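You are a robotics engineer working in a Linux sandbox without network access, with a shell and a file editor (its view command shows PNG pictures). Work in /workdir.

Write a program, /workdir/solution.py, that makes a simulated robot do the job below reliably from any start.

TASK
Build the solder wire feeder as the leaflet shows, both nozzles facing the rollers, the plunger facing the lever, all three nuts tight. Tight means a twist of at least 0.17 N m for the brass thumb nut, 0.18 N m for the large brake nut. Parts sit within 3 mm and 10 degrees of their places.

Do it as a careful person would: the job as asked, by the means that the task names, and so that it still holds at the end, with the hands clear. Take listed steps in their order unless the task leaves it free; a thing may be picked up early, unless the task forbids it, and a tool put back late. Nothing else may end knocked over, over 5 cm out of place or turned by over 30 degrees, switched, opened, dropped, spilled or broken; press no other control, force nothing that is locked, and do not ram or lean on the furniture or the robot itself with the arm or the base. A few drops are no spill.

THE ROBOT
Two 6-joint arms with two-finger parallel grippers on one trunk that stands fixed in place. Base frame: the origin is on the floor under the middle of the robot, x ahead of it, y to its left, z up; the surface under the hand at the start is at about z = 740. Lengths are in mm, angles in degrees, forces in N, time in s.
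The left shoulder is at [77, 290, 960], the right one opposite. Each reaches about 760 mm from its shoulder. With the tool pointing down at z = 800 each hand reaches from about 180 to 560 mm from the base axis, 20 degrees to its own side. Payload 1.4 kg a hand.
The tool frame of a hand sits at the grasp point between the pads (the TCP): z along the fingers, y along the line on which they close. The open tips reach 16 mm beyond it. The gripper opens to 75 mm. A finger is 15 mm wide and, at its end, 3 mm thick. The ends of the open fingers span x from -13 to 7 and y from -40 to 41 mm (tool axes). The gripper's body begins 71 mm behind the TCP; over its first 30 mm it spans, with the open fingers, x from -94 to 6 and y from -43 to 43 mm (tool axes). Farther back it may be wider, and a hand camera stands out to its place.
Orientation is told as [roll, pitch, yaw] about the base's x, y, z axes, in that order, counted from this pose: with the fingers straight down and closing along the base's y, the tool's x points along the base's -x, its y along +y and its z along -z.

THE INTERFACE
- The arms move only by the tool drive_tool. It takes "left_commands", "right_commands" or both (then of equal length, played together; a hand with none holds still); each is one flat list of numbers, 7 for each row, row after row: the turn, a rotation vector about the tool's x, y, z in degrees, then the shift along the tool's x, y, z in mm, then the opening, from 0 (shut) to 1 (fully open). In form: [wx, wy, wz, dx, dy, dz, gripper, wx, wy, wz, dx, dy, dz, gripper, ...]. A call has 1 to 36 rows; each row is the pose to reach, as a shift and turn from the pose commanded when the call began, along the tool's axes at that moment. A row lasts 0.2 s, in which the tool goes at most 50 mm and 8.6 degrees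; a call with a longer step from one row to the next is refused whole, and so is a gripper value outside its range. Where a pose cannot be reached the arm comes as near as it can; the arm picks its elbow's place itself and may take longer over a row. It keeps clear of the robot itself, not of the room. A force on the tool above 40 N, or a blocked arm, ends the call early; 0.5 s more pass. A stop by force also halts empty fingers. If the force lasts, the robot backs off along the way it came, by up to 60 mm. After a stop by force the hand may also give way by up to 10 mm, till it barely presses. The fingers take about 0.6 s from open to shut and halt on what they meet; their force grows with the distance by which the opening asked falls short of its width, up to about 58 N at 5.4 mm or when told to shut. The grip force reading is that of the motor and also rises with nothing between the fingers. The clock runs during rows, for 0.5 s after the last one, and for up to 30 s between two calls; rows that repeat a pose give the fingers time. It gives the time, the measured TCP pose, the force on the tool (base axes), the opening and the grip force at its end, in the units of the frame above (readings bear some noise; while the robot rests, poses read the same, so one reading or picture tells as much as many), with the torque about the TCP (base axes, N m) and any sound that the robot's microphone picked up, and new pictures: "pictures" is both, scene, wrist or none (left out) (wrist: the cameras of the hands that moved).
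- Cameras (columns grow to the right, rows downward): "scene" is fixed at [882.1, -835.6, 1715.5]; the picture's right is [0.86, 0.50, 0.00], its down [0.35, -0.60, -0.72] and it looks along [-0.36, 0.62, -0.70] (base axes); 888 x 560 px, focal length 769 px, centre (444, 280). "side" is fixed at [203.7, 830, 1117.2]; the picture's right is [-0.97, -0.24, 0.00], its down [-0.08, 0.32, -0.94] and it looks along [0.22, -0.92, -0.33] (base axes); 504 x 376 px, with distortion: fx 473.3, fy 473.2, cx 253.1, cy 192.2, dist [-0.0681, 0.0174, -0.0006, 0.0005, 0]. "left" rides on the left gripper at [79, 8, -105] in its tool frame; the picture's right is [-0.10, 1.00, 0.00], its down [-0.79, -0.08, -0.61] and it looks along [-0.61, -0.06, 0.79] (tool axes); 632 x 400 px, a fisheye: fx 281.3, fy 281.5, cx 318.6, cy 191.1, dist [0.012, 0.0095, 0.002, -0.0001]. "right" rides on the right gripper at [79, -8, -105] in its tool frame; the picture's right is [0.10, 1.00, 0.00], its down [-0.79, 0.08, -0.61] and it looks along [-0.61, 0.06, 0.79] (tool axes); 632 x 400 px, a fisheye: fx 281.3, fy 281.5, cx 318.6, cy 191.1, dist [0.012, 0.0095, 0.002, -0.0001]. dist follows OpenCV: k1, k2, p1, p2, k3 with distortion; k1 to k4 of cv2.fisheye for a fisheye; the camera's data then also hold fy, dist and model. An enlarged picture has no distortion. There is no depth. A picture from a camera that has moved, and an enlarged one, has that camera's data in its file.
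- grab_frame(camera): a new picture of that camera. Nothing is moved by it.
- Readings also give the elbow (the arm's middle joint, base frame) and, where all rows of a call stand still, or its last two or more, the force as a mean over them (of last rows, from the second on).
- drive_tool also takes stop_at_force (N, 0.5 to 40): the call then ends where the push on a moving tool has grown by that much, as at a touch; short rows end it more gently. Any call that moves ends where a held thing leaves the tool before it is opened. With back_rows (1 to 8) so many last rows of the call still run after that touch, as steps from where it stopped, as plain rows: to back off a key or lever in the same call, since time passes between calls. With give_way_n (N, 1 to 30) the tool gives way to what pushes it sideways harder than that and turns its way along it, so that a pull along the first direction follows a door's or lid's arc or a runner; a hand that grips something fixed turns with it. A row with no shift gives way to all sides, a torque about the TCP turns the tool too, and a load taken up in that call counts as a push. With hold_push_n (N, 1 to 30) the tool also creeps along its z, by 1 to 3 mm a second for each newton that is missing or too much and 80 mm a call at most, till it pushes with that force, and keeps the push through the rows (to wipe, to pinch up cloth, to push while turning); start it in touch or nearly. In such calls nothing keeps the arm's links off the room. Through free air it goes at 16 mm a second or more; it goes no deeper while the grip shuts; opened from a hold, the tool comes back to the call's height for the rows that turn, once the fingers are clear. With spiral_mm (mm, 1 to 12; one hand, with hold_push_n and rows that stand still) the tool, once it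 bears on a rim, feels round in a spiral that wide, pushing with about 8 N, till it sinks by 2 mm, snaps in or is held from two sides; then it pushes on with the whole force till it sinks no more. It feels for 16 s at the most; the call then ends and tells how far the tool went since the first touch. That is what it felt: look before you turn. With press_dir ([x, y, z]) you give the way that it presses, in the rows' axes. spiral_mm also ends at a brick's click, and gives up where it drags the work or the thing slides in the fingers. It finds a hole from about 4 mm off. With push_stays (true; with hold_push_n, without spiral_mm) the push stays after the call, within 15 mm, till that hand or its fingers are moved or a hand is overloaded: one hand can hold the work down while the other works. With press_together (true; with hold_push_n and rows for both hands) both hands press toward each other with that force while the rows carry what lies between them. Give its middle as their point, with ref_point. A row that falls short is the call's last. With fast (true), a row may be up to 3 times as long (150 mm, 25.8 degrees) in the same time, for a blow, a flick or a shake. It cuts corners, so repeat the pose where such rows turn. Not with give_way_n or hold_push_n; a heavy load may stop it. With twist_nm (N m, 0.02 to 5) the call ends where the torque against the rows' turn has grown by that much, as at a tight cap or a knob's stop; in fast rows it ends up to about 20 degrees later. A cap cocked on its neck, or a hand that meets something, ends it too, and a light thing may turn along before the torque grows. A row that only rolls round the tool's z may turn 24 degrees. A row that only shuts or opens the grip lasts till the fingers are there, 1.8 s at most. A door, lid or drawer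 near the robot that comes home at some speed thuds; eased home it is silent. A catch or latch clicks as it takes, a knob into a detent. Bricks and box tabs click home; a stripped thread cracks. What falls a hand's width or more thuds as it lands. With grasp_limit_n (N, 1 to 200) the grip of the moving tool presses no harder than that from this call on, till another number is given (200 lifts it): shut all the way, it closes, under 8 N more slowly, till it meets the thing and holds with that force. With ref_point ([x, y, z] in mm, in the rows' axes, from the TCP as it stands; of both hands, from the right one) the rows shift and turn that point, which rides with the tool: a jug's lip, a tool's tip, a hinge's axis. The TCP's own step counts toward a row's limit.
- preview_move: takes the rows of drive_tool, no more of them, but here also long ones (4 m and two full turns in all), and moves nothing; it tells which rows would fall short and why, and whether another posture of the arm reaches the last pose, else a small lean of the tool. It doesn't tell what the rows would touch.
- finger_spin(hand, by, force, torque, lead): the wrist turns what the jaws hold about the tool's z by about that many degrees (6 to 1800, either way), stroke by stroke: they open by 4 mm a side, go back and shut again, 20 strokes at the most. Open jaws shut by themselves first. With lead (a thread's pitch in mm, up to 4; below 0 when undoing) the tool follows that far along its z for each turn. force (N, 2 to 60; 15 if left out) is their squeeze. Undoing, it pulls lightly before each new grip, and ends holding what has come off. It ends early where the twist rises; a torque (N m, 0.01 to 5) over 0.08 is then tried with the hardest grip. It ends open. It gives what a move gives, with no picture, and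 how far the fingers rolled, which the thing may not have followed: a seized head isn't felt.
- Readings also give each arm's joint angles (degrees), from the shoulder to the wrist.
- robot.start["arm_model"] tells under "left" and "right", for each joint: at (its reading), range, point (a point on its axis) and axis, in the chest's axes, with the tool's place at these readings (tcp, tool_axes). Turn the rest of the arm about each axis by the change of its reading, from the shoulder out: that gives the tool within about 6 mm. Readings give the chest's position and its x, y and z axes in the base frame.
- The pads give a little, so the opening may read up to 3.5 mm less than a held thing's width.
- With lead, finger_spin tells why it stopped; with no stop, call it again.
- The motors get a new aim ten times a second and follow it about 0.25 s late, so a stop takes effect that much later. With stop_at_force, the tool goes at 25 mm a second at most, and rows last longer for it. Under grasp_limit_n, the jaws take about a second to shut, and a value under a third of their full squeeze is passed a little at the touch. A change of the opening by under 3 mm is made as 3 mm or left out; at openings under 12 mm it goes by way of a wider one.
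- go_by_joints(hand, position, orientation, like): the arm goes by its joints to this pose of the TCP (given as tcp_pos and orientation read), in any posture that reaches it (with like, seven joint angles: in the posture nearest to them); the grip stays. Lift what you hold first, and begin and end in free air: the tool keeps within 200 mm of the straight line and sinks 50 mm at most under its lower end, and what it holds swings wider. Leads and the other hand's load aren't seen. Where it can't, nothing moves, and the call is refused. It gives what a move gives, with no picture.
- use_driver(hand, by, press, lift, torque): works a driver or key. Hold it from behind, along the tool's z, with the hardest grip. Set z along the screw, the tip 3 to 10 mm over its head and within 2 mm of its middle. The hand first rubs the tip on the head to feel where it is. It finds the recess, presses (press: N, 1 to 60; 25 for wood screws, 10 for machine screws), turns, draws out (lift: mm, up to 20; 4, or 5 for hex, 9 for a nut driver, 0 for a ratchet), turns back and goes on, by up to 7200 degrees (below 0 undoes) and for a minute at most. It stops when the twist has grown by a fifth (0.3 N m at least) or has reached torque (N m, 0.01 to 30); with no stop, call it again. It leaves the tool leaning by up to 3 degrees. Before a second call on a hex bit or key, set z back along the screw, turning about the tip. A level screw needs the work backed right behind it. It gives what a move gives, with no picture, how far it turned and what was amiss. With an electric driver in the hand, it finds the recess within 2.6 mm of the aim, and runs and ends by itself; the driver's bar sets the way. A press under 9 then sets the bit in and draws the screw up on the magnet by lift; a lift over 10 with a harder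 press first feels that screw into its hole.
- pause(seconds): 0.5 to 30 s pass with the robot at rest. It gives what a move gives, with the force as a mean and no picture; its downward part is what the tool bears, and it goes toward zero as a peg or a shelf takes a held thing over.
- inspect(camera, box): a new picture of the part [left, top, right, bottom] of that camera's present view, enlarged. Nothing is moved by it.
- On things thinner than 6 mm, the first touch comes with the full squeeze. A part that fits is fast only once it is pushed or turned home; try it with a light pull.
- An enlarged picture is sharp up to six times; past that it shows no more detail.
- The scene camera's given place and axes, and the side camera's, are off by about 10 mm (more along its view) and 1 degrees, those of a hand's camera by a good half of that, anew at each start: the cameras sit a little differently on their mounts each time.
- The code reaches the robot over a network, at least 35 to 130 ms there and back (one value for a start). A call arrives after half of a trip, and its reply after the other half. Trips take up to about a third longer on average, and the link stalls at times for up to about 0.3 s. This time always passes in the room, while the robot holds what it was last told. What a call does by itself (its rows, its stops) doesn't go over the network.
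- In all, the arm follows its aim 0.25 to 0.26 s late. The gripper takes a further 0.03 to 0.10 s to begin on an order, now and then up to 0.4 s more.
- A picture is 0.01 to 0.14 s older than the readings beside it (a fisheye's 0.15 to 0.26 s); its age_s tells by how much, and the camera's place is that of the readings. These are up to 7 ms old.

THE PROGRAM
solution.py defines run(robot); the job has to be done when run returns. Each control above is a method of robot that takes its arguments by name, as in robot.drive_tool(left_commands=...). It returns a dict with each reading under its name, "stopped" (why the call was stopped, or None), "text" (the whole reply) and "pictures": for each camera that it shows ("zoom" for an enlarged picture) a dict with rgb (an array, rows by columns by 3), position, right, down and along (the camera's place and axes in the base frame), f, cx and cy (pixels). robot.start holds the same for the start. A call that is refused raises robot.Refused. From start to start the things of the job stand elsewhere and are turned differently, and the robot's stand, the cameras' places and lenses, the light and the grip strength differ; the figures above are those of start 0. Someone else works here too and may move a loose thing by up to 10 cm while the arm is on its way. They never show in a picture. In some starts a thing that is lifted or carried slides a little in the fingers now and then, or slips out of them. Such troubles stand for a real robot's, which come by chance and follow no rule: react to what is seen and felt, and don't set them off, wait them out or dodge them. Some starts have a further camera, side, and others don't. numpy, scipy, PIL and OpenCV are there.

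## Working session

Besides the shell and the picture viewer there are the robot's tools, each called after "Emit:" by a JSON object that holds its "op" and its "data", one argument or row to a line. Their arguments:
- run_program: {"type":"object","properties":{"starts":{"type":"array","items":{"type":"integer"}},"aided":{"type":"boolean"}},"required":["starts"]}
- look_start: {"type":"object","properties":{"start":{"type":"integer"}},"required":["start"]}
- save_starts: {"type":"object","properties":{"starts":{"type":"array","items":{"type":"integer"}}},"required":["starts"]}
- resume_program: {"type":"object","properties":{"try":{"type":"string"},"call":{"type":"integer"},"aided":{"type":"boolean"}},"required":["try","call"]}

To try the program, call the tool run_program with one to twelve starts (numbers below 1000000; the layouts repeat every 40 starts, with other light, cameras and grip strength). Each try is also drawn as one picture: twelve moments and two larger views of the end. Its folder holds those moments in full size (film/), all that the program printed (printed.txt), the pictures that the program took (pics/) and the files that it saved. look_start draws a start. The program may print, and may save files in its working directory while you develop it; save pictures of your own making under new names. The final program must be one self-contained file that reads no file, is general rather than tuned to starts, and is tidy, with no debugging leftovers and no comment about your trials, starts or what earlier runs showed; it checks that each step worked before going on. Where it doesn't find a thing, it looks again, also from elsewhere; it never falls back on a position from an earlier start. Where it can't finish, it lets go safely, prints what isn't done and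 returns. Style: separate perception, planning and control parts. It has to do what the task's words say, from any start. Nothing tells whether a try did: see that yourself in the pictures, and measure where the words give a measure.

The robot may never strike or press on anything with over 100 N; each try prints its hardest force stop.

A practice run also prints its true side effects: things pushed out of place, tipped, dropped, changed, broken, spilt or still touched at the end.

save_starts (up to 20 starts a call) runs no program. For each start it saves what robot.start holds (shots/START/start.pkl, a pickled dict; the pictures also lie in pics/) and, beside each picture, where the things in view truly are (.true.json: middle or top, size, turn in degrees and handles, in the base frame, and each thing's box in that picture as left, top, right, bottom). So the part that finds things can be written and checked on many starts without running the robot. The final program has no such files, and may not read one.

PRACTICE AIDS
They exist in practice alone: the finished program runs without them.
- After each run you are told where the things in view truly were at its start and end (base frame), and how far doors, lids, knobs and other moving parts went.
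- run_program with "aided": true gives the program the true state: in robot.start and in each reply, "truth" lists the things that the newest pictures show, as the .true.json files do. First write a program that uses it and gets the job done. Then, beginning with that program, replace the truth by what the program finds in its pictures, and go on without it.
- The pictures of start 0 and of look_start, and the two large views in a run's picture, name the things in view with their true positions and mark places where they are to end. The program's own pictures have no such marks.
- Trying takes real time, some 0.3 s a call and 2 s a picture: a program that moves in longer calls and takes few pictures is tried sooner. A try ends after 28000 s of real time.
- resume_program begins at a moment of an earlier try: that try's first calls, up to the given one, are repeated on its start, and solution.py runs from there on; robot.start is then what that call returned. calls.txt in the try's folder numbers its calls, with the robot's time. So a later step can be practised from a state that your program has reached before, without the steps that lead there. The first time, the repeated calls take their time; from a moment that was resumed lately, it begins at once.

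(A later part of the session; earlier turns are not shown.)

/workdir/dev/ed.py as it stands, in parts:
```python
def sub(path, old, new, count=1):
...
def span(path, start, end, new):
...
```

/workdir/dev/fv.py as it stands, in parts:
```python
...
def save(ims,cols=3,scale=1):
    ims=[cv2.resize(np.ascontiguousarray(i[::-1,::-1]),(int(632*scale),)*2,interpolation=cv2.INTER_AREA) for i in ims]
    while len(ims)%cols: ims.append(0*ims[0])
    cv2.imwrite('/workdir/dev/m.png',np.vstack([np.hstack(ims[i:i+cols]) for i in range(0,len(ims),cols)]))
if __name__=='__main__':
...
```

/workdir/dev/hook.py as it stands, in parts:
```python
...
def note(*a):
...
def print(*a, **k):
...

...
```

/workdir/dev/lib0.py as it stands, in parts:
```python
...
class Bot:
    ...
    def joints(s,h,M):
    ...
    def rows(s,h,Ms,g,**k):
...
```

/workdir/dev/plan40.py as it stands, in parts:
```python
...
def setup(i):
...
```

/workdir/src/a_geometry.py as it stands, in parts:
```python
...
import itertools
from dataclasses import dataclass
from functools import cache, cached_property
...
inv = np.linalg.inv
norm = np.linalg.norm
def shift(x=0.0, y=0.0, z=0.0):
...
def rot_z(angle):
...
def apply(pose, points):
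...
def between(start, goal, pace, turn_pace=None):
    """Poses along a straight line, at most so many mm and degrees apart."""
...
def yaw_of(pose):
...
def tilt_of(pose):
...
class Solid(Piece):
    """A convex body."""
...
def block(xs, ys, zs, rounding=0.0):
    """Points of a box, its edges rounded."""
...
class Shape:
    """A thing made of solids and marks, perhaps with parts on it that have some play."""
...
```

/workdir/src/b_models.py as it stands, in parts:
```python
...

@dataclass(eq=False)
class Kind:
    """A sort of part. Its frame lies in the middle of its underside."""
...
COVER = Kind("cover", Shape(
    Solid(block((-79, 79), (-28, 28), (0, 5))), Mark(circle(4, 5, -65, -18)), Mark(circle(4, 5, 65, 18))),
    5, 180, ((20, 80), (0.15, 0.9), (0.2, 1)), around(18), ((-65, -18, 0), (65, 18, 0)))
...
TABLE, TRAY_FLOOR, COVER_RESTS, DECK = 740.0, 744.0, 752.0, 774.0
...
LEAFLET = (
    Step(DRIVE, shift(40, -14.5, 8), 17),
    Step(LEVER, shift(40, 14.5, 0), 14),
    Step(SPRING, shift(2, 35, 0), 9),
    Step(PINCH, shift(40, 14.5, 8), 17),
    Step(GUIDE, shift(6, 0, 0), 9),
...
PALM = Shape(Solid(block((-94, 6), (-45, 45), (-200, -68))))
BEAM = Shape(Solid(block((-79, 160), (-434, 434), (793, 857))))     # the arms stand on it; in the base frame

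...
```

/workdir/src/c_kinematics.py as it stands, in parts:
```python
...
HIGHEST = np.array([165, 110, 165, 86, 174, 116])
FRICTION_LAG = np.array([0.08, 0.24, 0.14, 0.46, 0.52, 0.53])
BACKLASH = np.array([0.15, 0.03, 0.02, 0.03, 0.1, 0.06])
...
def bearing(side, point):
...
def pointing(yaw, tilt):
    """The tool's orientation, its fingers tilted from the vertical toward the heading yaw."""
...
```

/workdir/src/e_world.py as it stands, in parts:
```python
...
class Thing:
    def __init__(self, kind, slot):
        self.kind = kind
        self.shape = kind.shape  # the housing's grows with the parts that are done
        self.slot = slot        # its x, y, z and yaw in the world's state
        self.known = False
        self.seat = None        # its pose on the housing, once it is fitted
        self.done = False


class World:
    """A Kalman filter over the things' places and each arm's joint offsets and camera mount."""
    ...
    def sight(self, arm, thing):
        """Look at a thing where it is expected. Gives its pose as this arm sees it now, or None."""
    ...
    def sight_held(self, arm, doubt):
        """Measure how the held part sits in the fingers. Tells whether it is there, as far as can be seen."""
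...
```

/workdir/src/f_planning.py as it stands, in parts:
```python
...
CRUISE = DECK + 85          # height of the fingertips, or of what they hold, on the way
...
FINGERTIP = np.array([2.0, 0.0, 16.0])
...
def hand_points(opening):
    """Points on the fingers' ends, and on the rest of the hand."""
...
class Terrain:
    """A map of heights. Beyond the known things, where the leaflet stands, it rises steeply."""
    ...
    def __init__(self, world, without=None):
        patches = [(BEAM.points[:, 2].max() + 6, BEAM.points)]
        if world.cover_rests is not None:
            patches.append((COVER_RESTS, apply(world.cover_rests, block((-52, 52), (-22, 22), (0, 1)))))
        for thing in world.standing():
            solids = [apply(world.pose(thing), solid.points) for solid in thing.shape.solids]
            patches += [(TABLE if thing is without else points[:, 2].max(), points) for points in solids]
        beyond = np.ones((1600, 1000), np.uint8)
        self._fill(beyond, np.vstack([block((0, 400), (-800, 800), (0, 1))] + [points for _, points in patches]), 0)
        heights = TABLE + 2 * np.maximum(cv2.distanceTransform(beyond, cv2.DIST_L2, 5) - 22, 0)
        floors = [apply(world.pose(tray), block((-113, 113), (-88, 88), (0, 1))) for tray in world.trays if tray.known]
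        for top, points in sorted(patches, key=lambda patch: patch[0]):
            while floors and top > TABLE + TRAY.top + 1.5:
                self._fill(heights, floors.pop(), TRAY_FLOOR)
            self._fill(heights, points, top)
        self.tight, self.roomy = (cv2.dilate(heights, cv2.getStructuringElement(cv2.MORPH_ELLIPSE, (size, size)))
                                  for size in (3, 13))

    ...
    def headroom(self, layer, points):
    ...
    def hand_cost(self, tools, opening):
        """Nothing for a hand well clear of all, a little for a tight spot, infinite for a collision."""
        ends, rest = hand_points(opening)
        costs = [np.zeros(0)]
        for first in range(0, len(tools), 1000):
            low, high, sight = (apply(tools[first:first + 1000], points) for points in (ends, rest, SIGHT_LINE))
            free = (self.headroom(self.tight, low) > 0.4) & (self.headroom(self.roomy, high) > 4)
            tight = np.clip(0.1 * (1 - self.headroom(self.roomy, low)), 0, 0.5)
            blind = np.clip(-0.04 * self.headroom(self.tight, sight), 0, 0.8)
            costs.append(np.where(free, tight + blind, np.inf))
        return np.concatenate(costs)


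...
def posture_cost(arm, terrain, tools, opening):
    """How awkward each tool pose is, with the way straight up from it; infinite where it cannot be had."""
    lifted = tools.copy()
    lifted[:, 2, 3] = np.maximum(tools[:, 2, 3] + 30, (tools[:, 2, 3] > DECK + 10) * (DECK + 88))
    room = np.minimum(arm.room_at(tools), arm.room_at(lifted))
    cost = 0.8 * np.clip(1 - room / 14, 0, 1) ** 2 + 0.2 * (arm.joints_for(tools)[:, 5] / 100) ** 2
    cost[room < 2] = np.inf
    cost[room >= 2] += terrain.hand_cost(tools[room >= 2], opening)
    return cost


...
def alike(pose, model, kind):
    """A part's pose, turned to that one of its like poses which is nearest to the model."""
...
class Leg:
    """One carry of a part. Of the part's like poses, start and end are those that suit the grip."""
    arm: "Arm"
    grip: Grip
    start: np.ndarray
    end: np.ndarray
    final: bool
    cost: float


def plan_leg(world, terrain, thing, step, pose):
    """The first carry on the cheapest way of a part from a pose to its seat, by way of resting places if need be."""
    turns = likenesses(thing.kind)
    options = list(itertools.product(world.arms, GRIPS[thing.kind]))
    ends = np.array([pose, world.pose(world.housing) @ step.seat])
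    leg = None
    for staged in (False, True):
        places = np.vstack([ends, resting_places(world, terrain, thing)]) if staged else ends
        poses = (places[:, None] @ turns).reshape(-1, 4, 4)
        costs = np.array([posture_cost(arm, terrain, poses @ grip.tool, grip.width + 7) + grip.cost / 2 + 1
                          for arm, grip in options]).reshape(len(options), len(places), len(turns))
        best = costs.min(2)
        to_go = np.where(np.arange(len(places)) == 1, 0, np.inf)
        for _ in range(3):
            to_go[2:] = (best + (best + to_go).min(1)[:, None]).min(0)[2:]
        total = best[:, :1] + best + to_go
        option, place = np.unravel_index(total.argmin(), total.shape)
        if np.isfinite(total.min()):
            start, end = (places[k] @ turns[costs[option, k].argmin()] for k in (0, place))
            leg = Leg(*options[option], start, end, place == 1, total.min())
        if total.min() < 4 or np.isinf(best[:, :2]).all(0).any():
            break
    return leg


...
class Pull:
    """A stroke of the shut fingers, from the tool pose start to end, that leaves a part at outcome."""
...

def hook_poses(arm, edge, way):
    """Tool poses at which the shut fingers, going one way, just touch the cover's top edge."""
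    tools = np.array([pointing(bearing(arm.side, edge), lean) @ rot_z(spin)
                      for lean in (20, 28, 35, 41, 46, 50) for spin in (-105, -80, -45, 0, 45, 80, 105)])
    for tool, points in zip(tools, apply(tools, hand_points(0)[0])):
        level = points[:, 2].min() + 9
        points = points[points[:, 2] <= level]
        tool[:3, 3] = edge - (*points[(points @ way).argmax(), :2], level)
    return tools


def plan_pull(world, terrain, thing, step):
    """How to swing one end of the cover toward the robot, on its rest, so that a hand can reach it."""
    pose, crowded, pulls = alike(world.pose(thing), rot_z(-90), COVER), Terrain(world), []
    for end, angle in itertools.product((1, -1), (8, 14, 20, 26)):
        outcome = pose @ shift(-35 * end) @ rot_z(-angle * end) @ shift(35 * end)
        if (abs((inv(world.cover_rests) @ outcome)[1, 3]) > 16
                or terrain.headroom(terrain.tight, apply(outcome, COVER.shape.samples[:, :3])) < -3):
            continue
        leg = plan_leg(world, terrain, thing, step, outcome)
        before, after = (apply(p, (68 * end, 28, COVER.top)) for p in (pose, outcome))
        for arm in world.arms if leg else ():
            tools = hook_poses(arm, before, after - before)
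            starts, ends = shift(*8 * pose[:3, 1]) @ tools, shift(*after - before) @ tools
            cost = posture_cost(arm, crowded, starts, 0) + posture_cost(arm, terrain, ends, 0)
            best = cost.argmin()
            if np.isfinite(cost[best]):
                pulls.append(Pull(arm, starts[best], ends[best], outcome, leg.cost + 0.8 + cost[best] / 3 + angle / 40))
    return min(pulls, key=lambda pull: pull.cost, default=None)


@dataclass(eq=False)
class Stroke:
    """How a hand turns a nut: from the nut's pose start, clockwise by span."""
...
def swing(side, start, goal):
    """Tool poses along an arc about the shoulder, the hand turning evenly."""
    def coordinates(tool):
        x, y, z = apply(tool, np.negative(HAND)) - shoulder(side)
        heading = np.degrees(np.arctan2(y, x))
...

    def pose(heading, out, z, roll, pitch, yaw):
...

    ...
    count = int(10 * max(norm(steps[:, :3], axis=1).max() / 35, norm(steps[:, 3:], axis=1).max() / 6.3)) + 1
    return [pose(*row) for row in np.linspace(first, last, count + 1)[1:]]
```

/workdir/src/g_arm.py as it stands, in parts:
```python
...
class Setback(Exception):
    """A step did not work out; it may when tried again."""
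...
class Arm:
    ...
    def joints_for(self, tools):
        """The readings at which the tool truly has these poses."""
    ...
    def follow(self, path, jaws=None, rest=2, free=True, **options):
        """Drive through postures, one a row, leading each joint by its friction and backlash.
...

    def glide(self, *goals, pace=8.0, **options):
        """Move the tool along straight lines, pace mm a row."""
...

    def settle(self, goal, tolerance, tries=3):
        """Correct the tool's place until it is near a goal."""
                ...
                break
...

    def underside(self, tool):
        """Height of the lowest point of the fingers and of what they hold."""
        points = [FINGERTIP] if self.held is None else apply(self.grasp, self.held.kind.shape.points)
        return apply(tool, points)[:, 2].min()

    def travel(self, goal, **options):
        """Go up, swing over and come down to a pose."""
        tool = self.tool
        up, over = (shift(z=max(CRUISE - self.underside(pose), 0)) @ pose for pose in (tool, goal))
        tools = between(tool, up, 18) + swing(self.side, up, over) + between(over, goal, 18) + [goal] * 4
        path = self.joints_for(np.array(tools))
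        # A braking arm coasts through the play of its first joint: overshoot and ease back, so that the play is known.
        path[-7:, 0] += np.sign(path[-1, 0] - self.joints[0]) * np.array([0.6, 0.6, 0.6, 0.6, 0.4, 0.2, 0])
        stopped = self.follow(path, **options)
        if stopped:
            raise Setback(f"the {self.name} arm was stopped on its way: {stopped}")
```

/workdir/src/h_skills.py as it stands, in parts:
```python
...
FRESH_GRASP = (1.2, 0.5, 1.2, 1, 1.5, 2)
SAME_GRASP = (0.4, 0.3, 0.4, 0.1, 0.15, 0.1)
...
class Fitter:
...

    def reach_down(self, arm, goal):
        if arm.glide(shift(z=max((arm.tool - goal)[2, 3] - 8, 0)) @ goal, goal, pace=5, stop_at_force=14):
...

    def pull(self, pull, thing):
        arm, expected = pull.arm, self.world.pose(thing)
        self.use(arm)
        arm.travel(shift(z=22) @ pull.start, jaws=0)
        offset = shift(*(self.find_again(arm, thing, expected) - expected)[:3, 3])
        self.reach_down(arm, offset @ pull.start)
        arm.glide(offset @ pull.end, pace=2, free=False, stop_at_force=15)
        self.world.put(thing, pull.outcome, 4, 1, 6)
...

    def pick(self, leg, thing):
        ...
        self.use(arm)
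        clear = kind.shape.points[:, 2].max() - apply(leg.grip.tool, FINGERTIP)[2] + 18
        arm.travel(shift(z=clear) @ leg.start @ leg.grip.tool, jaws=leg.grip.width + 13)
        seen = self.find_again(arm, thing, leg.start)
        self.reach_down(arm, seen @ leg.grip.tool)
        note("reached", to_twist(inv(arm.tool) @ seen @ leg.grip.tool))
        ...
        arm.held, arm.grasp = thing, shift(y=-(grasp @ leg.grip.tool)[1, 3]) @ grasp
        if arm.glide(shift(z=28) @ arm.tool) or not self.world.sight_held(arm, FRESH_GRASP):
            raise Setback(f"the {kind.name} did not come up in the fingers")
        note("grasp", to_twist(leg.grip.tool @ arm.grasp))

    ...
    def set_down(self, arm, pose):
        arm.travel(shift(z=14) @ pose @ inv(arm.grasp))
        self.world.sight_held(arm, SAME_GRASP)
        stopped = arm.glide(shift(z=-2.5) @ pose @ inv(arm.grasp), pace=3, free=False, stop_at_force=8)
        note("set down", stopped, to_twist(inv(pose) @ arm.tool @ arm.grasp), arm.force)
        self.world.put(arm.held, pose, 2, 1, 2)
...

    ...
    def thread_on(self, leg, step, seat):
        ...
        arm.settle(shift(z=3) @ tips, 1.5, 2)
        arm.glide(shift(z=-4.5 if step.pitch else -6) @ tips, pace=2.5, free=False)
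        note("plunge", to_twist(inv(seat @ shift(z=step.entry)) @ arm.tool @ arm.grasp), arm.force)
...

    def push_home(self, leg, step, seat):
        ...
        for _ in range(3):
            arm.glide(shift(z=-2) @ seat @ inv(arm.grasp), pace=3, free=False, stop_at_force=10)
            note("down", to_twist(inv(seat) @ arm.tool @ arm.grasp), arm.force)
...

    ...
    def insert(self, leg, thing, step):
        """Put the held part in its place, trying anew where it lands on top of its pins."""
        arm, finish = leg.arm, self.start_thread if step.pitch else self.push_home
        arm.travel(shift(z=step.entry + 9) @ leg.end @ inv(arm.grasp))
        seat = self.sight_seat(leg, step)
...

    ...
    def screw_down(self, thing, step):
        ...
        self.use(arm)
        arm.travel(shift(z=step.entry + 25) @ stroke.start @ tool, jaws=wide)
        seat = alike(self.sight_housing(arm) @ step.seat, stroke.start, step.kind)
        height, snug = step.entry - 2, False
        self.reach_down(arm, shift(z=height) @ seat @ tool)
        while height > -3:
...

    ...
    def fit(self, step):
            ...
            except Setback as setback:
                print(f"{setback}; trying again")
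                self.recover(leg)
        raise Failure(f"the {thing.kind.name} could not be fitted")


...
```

```bash
cd /workdir; cat dev/ed.py dev/hook.py dev/build.sh dev/plan40.py dev/stat.py; ls dev
```

```text
def sub(path, old, new, count=1):
    path='/workdir/'+path
    s=open(path).read()
    assert old in s, (path, old[:70])
    open(path,'w').write(s.replace(old,new,count))
def span(path, start, end, new):
    path='/workdir/'+path
    s=open(path).read()
    a=s.index(start); b=s.index(end,a) if end else len(s)
    open(path,'w').write(s[:a]+new+s[b:])
A,B,C,D,E,F,G,H=['src/'+n+'.py' for n in 'a_geometry b_models c_kinematics d_edges e_world f_planning g_arm h_skills'.split()]
K='dev/hook.py'


# ---------------------------------------------------------------- dev hook
import time as _time, pickle as _pickle, os as _os, traceback as _tb
np.set_printoptions(suppress=True, linewidth=220, precision=2)
_LIMIT = 3300
_S = dict(calls=0, t=0.0, n=0, t0=_time.time(), log=None)


def note(*a):
    def f(x):
        if isinstance(x, Leg):
            t = x.end @ x.grip.tool
            return (f"{x.arm.name} w{x.grip.width} tilt{180 - tilt_of(t):.0f} tip{apply(x.grip.tool, FINGERTIP).round()} final={x.final} cost{x.cost:.2f} "
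                    f"to{x.end[:3, 3].round()} q{x.arm.joints_for(x.start @ x.grip.tool).round()}->{x.arm.joints_for(t).round()}")
        return f"{x:.2f}" if isinstance(x, float) else str(x)
    if _S['log'] is None:
        _S['log'] = open('log.txt', 'w')
    print(f"[{_S['calls']} {_S['t']:.0f}s {_time.time() - _S['t0']:.0f}r]", *map(f, a), file=_S['log'], flush=True)


class _Robot:
    def __init__(s, r):
        s.r, s.start, s.Refused = r, r.start, r.Refused

    def __getattr__(s, n):
        def call(**k):
            _S['calls'] += 1
            if _time.time() - _S['t0'] > _LIMIT or _S.get('setbacks', 0) > 12:
                raise RuntimeError('dev abort')
            r = getattr(s.r, n)(**k)
            _S['t'] = r.get('t', _S['t'])
            if 't' in r:
                _S['last'] = r
            extra = [l for l in r.get('text', '').split('\n') if l and not l.startswith(('t:', 'left_', 'right_', 'chest', 'left joints', 'right joints'))]
            if extra and n not in ('inspect', 'grab_frame'):
                note('  TEXT', n, ' | '.join(extra)[:400])
            return r
        return call


_locate = locate


def _name(shape):
    for k, v in globals().items():
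        if isinstance(v, Kind) and v.shape is shape:
            return k
    if len(shape.seats):
        return f'BASE{len(shape.seats)}'
    return {id(BEAM): 'BEAM', id(FINGERS[1]): 'F+', id(FINGERS[-1]): 'F-', id(PALM): 'PALM'}.get(id(shape), 'other')


def locate(pic, shape, guesses, doubt, blockers=(), tries=40):
    fit = _locate(pic, shape, guesses, doubt, blockers, tries)
    name = _name(shape)
    import sys
    who = sys._getframe(1).f_code.co_name
    if who == '_confirm' and fit.support < 0.5:
        return fit
    _S['n'] += 1
    with open('fits.pkl', 'ab') as out:
        _pickle.dump(dict(n=_S['n'], call=pic.call, shot=pic.shot, who=who, name=name, guesses=np.array(guesses), doubt=doubt, tries=tries, pose=fit.pose, support=fit.support, count=fit.count,
                          blockers=[(_name(s), p, m) for s, p, m in blockers]), out)
    note(f"    fit#{_S['n']} {who} {name} s={fit.support:.2f} n={fit.count}")
    return fit


_pinit = Picture.__init__


def _pinit2(self, data):
    _pinit(self, data)
    _S['shot'] = _S.get('shot', 0) + 1
    self.call, self.shot = _S['calls'], _S['shot']


Picture.__init__ = _pinit2


def _save(f, tag):
    w = f.world
    _pickle.dump(dict(state=w.state, cov=w.covariance, things=[{k: v for k, v in vars(t).items() if k not in ('kind', 'shape')} for t in w.things], rests=w.cover_rests, bare=w.bare,
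                      arms=[{k: (w.things.index(v) if isinstance(v, Thing) else v) for k, v in vars(a).items() if k not in ('robot', 'errors')} for a in f.arms],
                      parked=[a in f.parked for a in f.arms]), open(f'ck{_S["calls"]}.pkl', 'wb'))
    note('=====', tag, 'checkpoint', _S['calls'])


def _load(robot, path):
    d = _pickle.load(open(path, 'rb'))
    robot.start = dict(robot.start, pictures={a['name']: a['lens'] for a in d['arms']})
    for a in d['arms']:
        n = a['name']
        for k, v in ((n + '_orientation', [0, 0, 0]), (n + '_tcp_pos', [300, 0, 900]), (n + '_opening', 0), (n + '_contact_force', [0] * 3), (n + '_ft_torque', [0] * 3), (n + '_finger_force', 0)):
            robot.start.setdefault(k, v)
    f = Fitter(robot)
    w = f.world
    w.state[:] = d['state']
    w.covariance, w.cover_rests, w.bare = d['cov'], d['rests'], d['bare']
    for t, v in zip(w.things, d['things']):
        vars(t).update(v)
    for t in w.parts:
        if t.done:
            w.finish(t)
    for a, v in zip(f.arms, d['arms']):
        vars(a).update(v)
        a.held = None if v['held'] is None else w.things[v['held']]
    f.parked = {a for a, p in zip(f.arms, d['parked']) if p}
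    _S['calls'] = int(path.split('ck')[-1][:-4])
    return f


_fit = Fitter.fit


def _fit_step(self, step):
    _save(self, f'step {LEAFLET.index(step)} {step.kind.name}')
    return _fit(self, step)


Fitter.fit = _fit_step
_run, _print = run, print


def print(*a, **k):
    if 'file' not in k:
        note('PRINT', *a)
        _S['setbacks'] = _S.get('setbacks', 0) + 1
    _print(*a, **k)


def run(robot):
    try:
        (experiment if 'experiment' in globals() else _run)(_Robot(robot))
    except Exception:
        note(_tb.format_exc())
        raise
    note('END')
#!/bin/bash
# build.sh [final | experiment.py]
cd /workdir
python3 - "$@" <<'PY'
import sys,glob,re
s='\n\n'.join(open(f).read() for f in sorted(glob.glob('src/*.py')))
if sys.argv[1:]==['final']: s=re.sub(r'(?m)^ *note\(.*\n','',s)
else: s+=open('dev/hook.py').read()+''.join('\n\n'+open(f).read() for f in sys.argv[1:])
open('solution.py','w').write(s); exec(compile(s,'solution.py','exec'),{'__name__':'__main__'}); print('built',len(s.split('\n')),'lines')
PY
from common import *
import json,types
NAMES={'feeder housing':BASE,'drive roller':DRIVE,'pinch lever':LEVER,'pinch roller':PINCH,'spring block':SPRING,'wire guide':GUIDE,'spacer sleeve':SLEEVE,'amber roller cover':COVER,'brake disc':DISC,'small solder spool':SPOOL,'pressure collar':COLLAR,'brass thumb nut':BRASS_NUT,'large brake nut':BRAKE_NUT}
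def truth(i):
    T={}
    for f in glob.glob(f'/workdir/shots/{i}/pics/*.true.json'):
        d=json.load(open(f))
        for t in (d if isinstance(d,list) else d['things']): T[(t['name'],tuple(t['centre']))]=t
    return list(T.values())
def setup(i):
    robot=types.SimpleNamespace(start=pickle.load(open(f'/workdir/shots/{i}/start.pkl','rb')))
    arms=[Arm(robot,'left'),Arm(robot,'right')]; w=World(arms)
    for t in truth(i):
        k=NAMES.get(t['name'])
        if k is None: continue
        th=next(x for x in w.things if x.kind is k and not x.known); P=k.shape.points; c=(P.min(0)+P.max(0))/2
        pose=shift(*t['centre'])@rot_z(t['yaw'])@shift(*-c); pose[2,3]={BASE:DECK,COVER:COVER_RESTS}.get(k,TRAY_FLOOR)
        w.put(th,pose,1,1,1)
        if k is COVER: w.cover_rests=pose
    for tr,k,off,dy in zip(w.trays,(DISC,DRIVE),((9,56),(80,59)),(180,180)):
        P=w.pose([p for p in w.parts if p.kind is k][0])@rot_z(dy)@shift(-off[0],-off[1],-4); w.put(tr,P,1,1,1)
    w.bare[:]=w.ground[...,0]>190
    for thing in w.standing():
        w.bare&=(np.abs(apply(inv(w.pose(thing)),w.ground)[...,:2])>thing.kind.shape.points[:,:2].max(0)).any(-1)
    return w
if __name__=='__main__':
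    for i in map(int,sys.argv[1:]):
        w=setup(i); line=f'{i}:'; t0=time.time()
        for step in LEAFLET:
            th=[p for p in w.parts if p.kind is step.kind and p.seat is None][0]; s=''
            for n in range(4):
                ter=Terrain(w,th); leg=plan_leg(w,ter,th,step,w.pose(th))
                pull=plan_pull(w,ter,th,step) if th.kind is COVER else None
                if pull and not (leg and leg.cost<pull.cost):
                    s+=f"PULL{pull.arm.name[0]}{wrap(yaw_of(inv(w.pose(th))@pull.outcome),180):.0f}/{180-tilt_of(pull.start):.0f}>"; c=pull.cost; w.put(th,pull.outcome,1,1,1); continue
                if leg is None: s+='NONE'; c=99; break
                if n==0: c=leg.cost
                g=leg.grip.tool; s+=f"{leg.arm.name[0]}{180-tilt_of(g):.0f}"+(f"/x{apply(g,FINGERTIP)[0]:.0f}/r{np.degrees(g[2,1]):.0f}" if th.kind is COVER else '')
                if leg.final: break
                s+='>'; w.put(th,leg.end,1,1,1)
            th.seat=step.seat
            if step.pitch: k=plan_stroke(w,th,step); line+=f' {k.arm.name[0]}{180-tilt_of(k.grip.tool):.0f}:{k.span}'*bool(k.span<90)
            if c>3.8+1.2*(th.kind is not COVER): line+=f' {step.kind.name.replace(" ","_")}[{s} {c:.1f}]'
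        print(line,f'({time.time()-t0:.0f}s)',flush=True)
import sys,glob,re,collections
import numpy as np
run=sys.argv[1]
D=collections.defaultdict(list)
for f in sorted(glob.glob(f'runs/{run}_start*/log.txt')):
    for l in open(f):
        m=re.search(r'\] (INSERTED|CONTACT|BOTTOM|STARTED) ([a-z ]+?) ([-\d. ]+)$',l)
        if m: D[m[1],m[2]].append([float(x) for x in m[3].split()])
for (a,b),v in sorted(D.items()):
    v=np.array(v)
    if a=='INSERTED': print(a,b,' '.join(str(int(x)) for x in v[:,0]))
    elif len(sys.argv)>2: print(a,b,len(v),'beside',np.percentile(v[:,-2],[0,50,100]).round(1),'above',np.percentile(v[:,-1],[0,10,50,90,100]).round(1))
L
R.npy
__pycache__
a.py
a1.py
a10.py
a11.py
a12.py
a13.py
a2.py
a3.py
a4.py
a5.py
a6.py
a7.py
a8.py
a9.py
an3.py
blocks.pkl
build.sh
cal.pkl
common.py
ed.py
fv.py
hook.py
hp.pkl
kfit.py
lib0.py
m.png
m2.png
mont.py
mounts.pkl
mounts2.pkl
ortho.py
p0.txt
p1.txt
plan40.py
plot.py
pp.pkl
slides.py
stat.py
t.py
t2.py
t3.py
t4.py
tab.py
v01.pkl
x1.py
x2.py
x3.py
```

```bash
cd /workdir; cp -r src src_024; cat > /tmp/e1.py <<'EOF'
import sys; sys.path.insert(0,'/workdir/dev')
from ed import *
# ---- swing eases out
sub(F,'''    return [pose(*row) for row in np.linspace(first, last, count + 1)[1:]]''',
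'''    rows = np.arange(1, count + 4)
    speeds = np.minimum(1, np.minimum(rows / 2, rows[::-1] / 5))
    return [pose(*first + share * (last - first)) for share in np.cumsum(speeds) / speeds.sum()]''')
sub(F,'"""Tool poses along an arc about the shoulder, the hand turning evenly."""','"""Tool poses, one a row, along an arc about the shoulder; the arm gathers speed and eases out."""')
# ---- stretched arm
sub(C,'FRICTION_LAG =','STRETCHED = 52              # elbow angle under which friction spoils both the aim and the force reading\nFRICTION_LAG =')
sub(F,'''    cost = 0.8 * np.clip(1 - room / 14, 0, 1) ** 2 + 0.2 * (arm.joints_for(tools)[:, 5] / 100) ** 2
''','''    elbow, roll = arm.joints_for(tools)[:, [2, 5]].T
    cost = (0.8 * np.clip(1 - room / 14, 0, 1) ** 2 + 1.2 * np.clip((STRETCHED - elbow) / 22, 0, 1) ** 2
            + 0.2 * (roll / 100) ** 2)
''')
span(G,'    def glide(','    def settle(','''    def glide(self, *goals, pace=8.0, touch=None, **options):
        """Move the tool along straight lines, pace mm a row, or till it touches something with so many newtons."""
        tools = [pose for a, b in zip([self.tool, *goals], goals) for pose in between(a, b, pace)]
        path = self.joints_for(np.array(tools))
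        if touch:
            options["stop_at_force"] = touch if path[:, 2].min() > STRETCHED else 2.5 * touch
        return self.follow(path, **options)

''')
span(G,'    def travel(',None,'''    def travel(self, goal, **options):
        """Go up, swing over and come down to a pose."""
        for _ in range(3):
            tool, opening = self.tool, self.opening
            up, over = (shift(z=max(CRUISE - self.underside(pose), 0)) @ pose for pose in (tool, goal))
            tools = between(tool, up, 18) + swing(self.side, up, over) + between(over, goal, 14) + [goal] * 4
            path = self.joints_for(np.array(tools))
            # A braking arm coasts through the play of its first joint: overshoot and ease back, so the play is known.
            path[-7:, 0] += np.sign(path[-1, 0] - self.joints[0]) * np.array([0.6, 0.6, 0.6, 0.6, 0.4, 0.2, 0])
            if not self.follow(path, **options):
                return
            if self.held and self.opening < opening - 3:
                raise Setback(f"the {self.held.kind.name} has slipped")
            if self.joints[2] > STRETCHED + 10:
                break
        raise Setback(f"the {self.name} arm was stopped on its way")
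''')
# ---- rests
sub(B,'BEAM = Shape','''RESTS = Shape(*[Solid(block((x - 8, x + 8), (-23, 23), (-12, 0))) for x in (-40, 40)],      # under the cover
              Solid(block((-40, 40), (-14, 14), (-12, -7))))
BEAM = Shape''')
sub(F,'''            patches.append((COVER_RESTS, apply(world.cover_rests, block((-52, 52), (-22, 22), (0, 1)))))
''','''            patches += [(COVER_RESTS + bar.points[:, 2].max(), apply(world.cover_rests, bar.points)) for bar in RESTS.solids]
''')
sub(F,'np.clip(-0.04 * self.headroom(self.tight, sight), 0, 0.8)','np.clip(-0.04 * self.headroom(self.tight, sight), 0, 0.8)\n            blind += np.clip(-0.1 * self.headroom(self.roomy, sight[:, :8]), 0, 2.5)')
# ---- legs
sub(F,'''    final: bool
    cost: float

''','''    opening: float              # of the jaws on their way down to the part
    final: bool
    cost: float


def widest_opening(terrain, tool, width):
    """How wide the jaws can open round a part and still be clear of its neighbours."""
    return next((width + room for room in (20, 16) if terrain.hand_cost(tool[None], width + 1.4 * room)[0] < 9), width + 13)

''')
sub(F,'''+ grip.cost / 2 + 1
                          for arm, grip in options])''','''+ grip.cost / 2 + 1
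                          + 0.3 * thing.misses[arm, grip] for arm, grip in options])''')
sub(F,'''            leg = Leg(*options[option], start, end, place == 1, total.min())''','''            arm, grip = options[option]
            opening = widest_opening(terrain, start @ grip.tool, grip.width)
            leg = Leg(arm, grip, start, end, opening, place == 1, total.min())''')
sub(E,'''        self.done = False

''','''        self.done = False
        self.misses = Counter()  # how often each arm and grip has failed with it

''')
sub(A,'from dataclasses','from collections import Counter\nfrom dataclasses')
# ---- pull
span(F,'def hook_poses','@dataclass(eq=False)\nclass Stroke','''def hook_poses(arm, edge, way):
    """Tool poses at which the shut fingers, going one way, just touch the cover's top edge."""
    tools = np.array([pointing(bearing(arm.side, edge), lean) @ rot_z(spin)
                      for lean in (20, 28, 35, 41, 46, 50, 54) for spin in (-105, -80, -45, 0, 45, 80, 105)])
    for tool, points in zip(tools, apply(tools, hand_points(0)[0])):
        level = points[:, 2].min() + min(edge[2] - TABLE - 1, 10)
        points = points[points[:, 2] <= level]
        tool[:3, 3] = edge - (*points[(points @ way).argmax(), :2], level)
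    return tools


def plan_pull(world, terrain, thing, step):
    """How to swing one end of the cover toward the robot, about the rest under its other end, for a hand to reach it."""
    pose, crowded, pulls = alike(world.pose(thing), rot_z(-90), COVER), Terrain(world), []
    on_rests = pose[2, 3] > TABLE + 7
    for end, angle in itertools.product((1, -1), (8, 14, 20)):
        outcome = pose @ shift(-42 * end) @ rot_z(-angle * end) @ shift(42 * end)
        if (on_rests and abs((inv(world.cover_rests) @ outcome)[1, 3]) > 15.5
                or terrain.headroom(terrain.tight, apply(outcome, COVER.shape.samples[:, :3])) < -3):
            continue
        leg = plan_leg(world, terrain, thing, step, outcome)
        before, after = (apply(p, (18 * end, 28, COVER.top)) for p in (pose, outcome))
        for arm in world.arms if leg else ():
            tools = hook_poses(arm, before, after - before)
            starts, ends = shift(*8 * pose[:3, 1]) @ tools, shift(*after - before) @ shift(z=3 * on_rests) @ tools
            cost = posture_cost(arm, crowded, starts, 0) + posture_cost(arm, terrain, ends, 0)
            best = cost.argmin()
            if np.isfinite(cost[best]):
                pulls.append(Pull(arm, starts[best], ends[best], outcome, leg.cost + 0.8 + cost[best] / 3 + angle / 40))
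    return min(pulls, key=lambda pull: pull.cost, default=None)


''')
# ---- skills
span(H,'    def reach_down(','    def pull(','''    def reach_down(self, arm, goal, depth):
        """Line the fingers up just over a part, then lower them by depth along its sides."""
        arm.glide(shift(z=depth + 5) @ goal, pace=5)
        arm.settle(shift(z=depth + 5) @ goal, 2.5)
        if arm.glide(goal, pace=4, touch=14) and (arm.tool - goal)[2, 3] > 3:
            raise Setback("the fingers met something on their way down")

''')
sub(H,'self.reach_down(arm, offset @ pull.start)','self.reach_down(arm, offset @ pull.start, 10)')
sub(H,'arm.travel(shift(z=22) @ pull.start, jaws=0)','arm.travel(shift(z=30) @ pull.start, jaws=0)')
sub(H,'pace=2, free=False, stop_at_force=15)','pace=2, free=False)')
sub(H,'''        clear = kind.shape.points[:, 2].max() - apply(leg.grip.tool, FINGERTIP)[2] + 18
        arm.travel(shift(z=clear) @ leg.start @ leg.grip.tool, jaws=leg.grip.width + 13)
''','''        depth = apply(leg.start, kind.shape.points)[:, 2].max() - arm.underside(leg.start @ leg.grip.tool, leg.opening)
        arm.travel(shift(z=depth + 18) @ leg.start @ leg.grip.tool, jaws=leg.opening)
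''')
sub(H,'self.reach_down(arm, seen @ leg.grip.tool)','self.reach_down(arm, seen @ leg.grip.tool, depth)')
sub(G,'''    def underside(self, tool):''','''    def underside(self, tool, opening=0.0):''')
sub(G,'''        points = [FINGERTIP] if self.held is None else apply(self.grasp, self.held.kind.shape.points)
''','''        points = FINGERTIP + np.outer((0.5, -0.5), (0, opening, 0))
        if self.held:
            points = np.vstack([points, apply(self.grasp, self.held.shape.points)])
''')
sub(H,'''        if arm.glide(shift(z=28) @ arm.tool) or not self.world.sight_held(arm, FRESH_GRASP):
''','''        arm.glide(shift(z=28) @ arm.tool)
        if arm.opening < 2 or not self.world.sight_held(arm, FRESH_GRASP):
''')
sub(H,'''        arm.travel(shift(z=14) @ pose @ inv(arm.grasp))
        self.world.sight_held(arm, SAME_GRASP)
        stopped = arm.glide(shift(z=-2.5) @ pose @ inv(arm.grasp), pace=3, free=False, stop_at_force=8)
        note("set down", stopped, ''','''        arm.travel(shift(z=20) @ pose @ inv(arm.grasp))
        self.world.sight_held(arm, SAME_GRASP)
        arm.glide(shift(z=-2.5) @ pose @ inv(arm.grasp), pace=3, free=False)
        note("set down", ''')
sub(H,'''        arm.glide(shift(z=-4.5 if step.pitch else -6) @ tips''','''        if norm((arm.tool - tips)[:2, 3]) > 4:
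            return False
        arm.glide(shift(z=-4.5 if step.pitch else -6) @ tips''')
sub(H,'pace=3, free=False, stop_at_force=10)','pace=3, free=False, touch=10)')
sub(H,'arm.travel(shift(z=step.entry + 9) @ leg.end','arm.travel(shift(z=step.entry + 19) @ leg.end')
sub(H,'''        arm.travel(shift(z=step.entry + 25) @ stroke.start''','''        arm.travel(shift(z=step.entry + 28) @ stroke.start''')
sub(H,'self.reach_down(arm, shift(z=height) @ seat @ tool)','self.reach_down(arm, shift(z=height) @ seat @ tool, 12)')
sub(H,'''                print(f"{setback}; trying again")
''','''                print(f"{setback}; trying again")
                if leg:
                    thing.misses[leg.arm, leg.grip] += 1
''')
sub(K,"if k not in ('kind', 'shape')}","if k not in ('kind', 'shape', 'misses')}")
EOF
python3 /tmp/e1.py && dev/build.sh && cd dev && (python3 plan40.py 1 2 7 8 16 21 > /tmp/p0.txt & python3 plan40.py 22 23 38 19 13 4 > /tmp/p1.txt; wait; cat /tmp/p0.txt /tmp/p1.txt)
```

```text
built 1850 lines
1: cover[PULLr-20/50>l15/x-20/r11 5.2] (13s)
2: wire_guide[r10>r30 5.1] cover[PULLr-20/46>r38/x-68/r-6 5.6] (27s)
7: spring_block[r38>l10 5.0] cover[PULLl20/54>l47/x-68/r11 7.4] (12s)
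8: cover[r47/x-68/r-11 4.8] (6s)
16: cover[NONE 99.0] (13s)
21: cover[PULLl20/46>l38/x-68/r6 5.2] (8s)
22: cover[PULLr-20/50>r47/x-20/r-11 6.4] (10s)
23: cover[PULLr-20/50>r21/x-68/r-6 4.6] (17s)
38: cover[PULLr-20/46>r32/x-20/r-11 5.4] (10s)
19: (3s)
13: (3s)
4: (4s)
```

```bash
cd /workdir/dev; cat > t5.py <<'EOF'
from plan40 import *
for i in (16,7,22,8,2,1,21,23,38):
    w=setup(i); th=[p for p in w.parts if p.kind is COVER][0]; step=LEAFLET[8]
    for p,s in zip(w.parts[:8],LEAFLET): p.seat=s.seat
    pose=alike(w.pose(th),rot_z(-90),COVER); H=w.pose(w.housing)
    print(i,'cover',pose[:2,3],round(yaw_of(pose)),'housing',H[:2,3],round(yaw_of(H)))
    ter=Terrain(w,th); cr=Terrain(w)
    for end in (1,-1):
        line=''
        for x in (18,24,56,68):
            before=apply(pose,(x*end,28,5))
            for arm in w.arms:
                tools=hook_poses(arm,before,-pose[:3,1]); st=shift(*8*pose[:3,1])@tools
                c=posture_cost(arm,cr,st,0); k=c.argmin()
                if np.isfinite(c[k]): line+=f' x{x}{arm.name[0]}:{c[k]:.1f}/t{180-tilt_of(st[k]):.0f}/q{arm.joints_for(st[k])[2]:.0f}'
        legs=[plan_leg(w,ter,th,step,pose@shift(-42*end)@rot_z(-a*end)@shift(42*end)) for a in (0,8,14,20,26)]
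        print('   end',end,line,'| legs',[l and round(float(l.cost),1) for l in legs])
EOF
python3 t5.py
```

```text
16 cover [663. -12.] -83 housing [447. -33.] 147
   end 1  x56r:1.1/t46/q38 x68r:0.9/t46/q41 | legs [None, None, 5.6, 4.3, 3.9]
   end -1  x68l:1.8/t46/q33 | legs [None, 4.3, 3.8, 3.5, 3.3]
7 cover [689.  94.] -100 housing [494.  27.] 24
   end 1  x18l:1.5/t50/q32 x24l:1.7/t50/q30 | legs [None, None, None, None, None]
   end -1  x18l:0.8/t50/q37 x24l:0.7/t50/q37 x56l:0.9/t50/q40 x68l:0.9/t50/q41 | legs [None, None, None, 5.6, 4.4]
22 cover [656. -76.] -73 housing [433.  69.] -172
   end 1  x18r:0.1/t50/q55 x24r:0.1/t50/q56 x56r:0.2/t46/q50 x68r:0.5/t46/q50 | legs [None, None, None, 5.0, 3.9]
   end -1  x18l:1.9/t50/q29 x18r:0.1/t50/q54 x24l:0.8/t54/q37 x24r:0.1/t50/q54 x56l:0.2/t50/q50 x56r:0.1/t50/q52 x68l:0.2/t46/q48 x68r:0.2/t50/q51 | legs [None, None, None, None, None]
8 cover [660.  -4.] -102 housing [410.  -8.] -30
   end 1  x18r:0.2/t50/q49 x24r:0.2/t50/q52 x56r:0.0/t50/q50 x68r:0.0/t50/q52 | legs [4.8, 3.9, 3.6, 3.4, 3.3]
   end -1  x18r:1.5/t50/q32 x24l:1.9/t50/q29 x56l:0.8/t50/q37 x68l:1.0/t50/q39 | legs [4.8, None, None, 4.7, 4.0]
2 cover [671. -69.] -85 housing [506. -28.] 67
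   end 1  x18r:0.7/t50/q48 x24r:0.6/t50/q49 x56r:0.7/t46/q48 x68r:0.6/t46/q50 | legs [None, None, 4.8, 4.0, 3.6]
   end -1  x18r:1.0/t50/q40 x24r:1.1/t50/q39 x56r:1.8/t50/q33 x68l:1.1/t50/q40 | legs [None, None, None, 9.9, None]
1 cover [595.  35.] -113 housing [343.  85.] 169
   end 1  x18l:0.1/t46/q63 x18r:0.0/t41/q52 x24l:0.1/t46/q63 x24r:0.0/t41/q55 x56l:0.1/t46/q61 x56r:0.0/t35/q50 x68l:0.0/t50/q65 x68r:0.0/t41/q69 | legs [6.1, 6.0, 5.9, 3.9, 3.8]
   end -1  x18l:0.1/t46/q64 x18r:0.0/t50/q50 x24l:0.1/t46/q64 x24r:0.1/t54/q54 x56l:0.1/t46/q64 x56r:0.3/t50/q44 x68l:0.0/t46/q64 x68r:1.7/t50/q33 | legs [6.1, 6.4, 4.2, 4.0, 3.9]
21 cover [675.  95.] -88 housing [460.  55.] 163
   end 1  | legs [None, None, None, None, None]
   end -1  x18l:0.7/t46/q48 x24l:0.6/t46/q49 x56l:0.6/t46/q55 x68l:0.6/t46/q57 | legs [None, 5.5, 4.1, 3.6, 3.3]
23 cover [ 638. -103.] -85 housing [ 441. -126.] 51
   end 1  x18r:0.1/t46/q59 x24r:0.1/t46/q60 x56r:0.1/t46/q63 x68r:0.1/t41/q54 | legs [None, 4.1, 3.5, 3.2, 2.9]
   end -1  x18r:0.1/t46/q54 x24r:0.1/t46/q53 x56l:0.2/t54/q48 x56r:0.1/t50/q54 x68l:0.1/t54/q52 x68r:0.1/t50/q51 | legs [None, None, 7.6, 7.3, None]
38 cover [650. -98.] -79 housing [ 438. -154.] -132
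   end 1  x18r:0.6/t46/q49 x24r:0.6/t46/q49 x56r:0.6/t46/q51 x68r:0.5/t46/q51 | legs [None, None, 4.6, 3.8, 3.3]
   end -1  x18r:0.6/t46/q58 x24r:0.6/t46/q57 x56r:0.6/t46/q53 x68r:0.6/t46/q51 | legs [None, None, 7.1, 6.8, 5.0]
```

```bash
cd /workdir; cat > /tmp/e2.py <<'EOF'
import sys; sys.path.insert(0,'/workdir/dev')
from ed import *
span(F,'    for end, angle in itertools.product((1, -1), (8, 14, 20))','    return min(pulls','''    for end, angle in itertools.product((1, -1), (5, 10, 15, 20)):
        outcome = pose @ shift(-42 * end) @ rot_z(-angle * end) @ shift(42 * end)
        if terrain.headroom(terrain.tight, apply(outcome, COVER.shape.samples[:, :3])) < -3:
            continue
        leg = plan_leg(world, terrain, thing, step, outcome)
        risk = 0.8 + angle / 40 + on_rests * max(abs((inv(world.cover_rests) @ outcome)[1, 3]) - 15, 0)
        for arm, x in itertools.product(world.arms, (18, 57)) if leg else ():
            before, after = (apply(p, (x * end, 28, COVER.top)) for p in (pose, outcome))
            tools = hook_poses(arm, before, after - before)
            starts, ends = shift(*8 * pose[:3, 1]) @ tools, shift(*after - before) @ shift(z=3 * on_rests) @ tools
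            cost = posture_cost(arm, crowded, starts, 0) + posture_cost(arm, terrain, ends, 0)
            best = cost.argmin()
            if np.isfinite(cost[best]):
                pulls.append(Pull(arm, starts[best], ends[best], outcome, leg.cost + risk + cost[best] / 3 + x / 90))
''')
EOF
python3 /tmp/e2.py && dev/build.sh && cd dev && (python3 plan40.py $(seq 0 2 39) > /tmp/p0.txt & python3 plan40.py $(seq 1 2 39) > /tmp/p1.txt; wait; cat /tmp/p0.txt /tmp/p1.txt | grep '\[' | sort -n)
```

```text
built 1850 lines
1: cover[PULLr-20/50>l15/x-20/r11 5.4] (16s)
2: wire_guide[r10>r30 5.1] cover[PULLr-20/46>r38/x-68/r-6 5.8] (32s)
3: cover[r32/x-68/r-11 4.3] (10s)
7: spring_block[r38>l10 5.0] cover[PULLl20/54>l47/x-68/r11 7.6] (14s)
8: cover[r47/x-68/r-11 4.8] (12s)
16: cover[PULLr-20/46>r46/x-68/r-6 6.6] (29s)
17: cover[l38/x-68/r6 4.1] (22s)
20: spring_block[r38>l10 5.1] (7s)
21: cover[PULLl20/46>l38/x-68/r6 5.4] (8s)
22: cover[PULLr-20/50>r47/x-20/r-11 6.6] (17s)
23: cover[PULLr-20/50>r21/x-68/r-6 4.8] (16s)
26: cover[l46/x-68/r6 4.1] (8s)
32: cover[r32/x-20/r-11 3.8] (5s)
38: cover[PULLr-20/46>r32/x-20/r-11 5.6] (14s)
```

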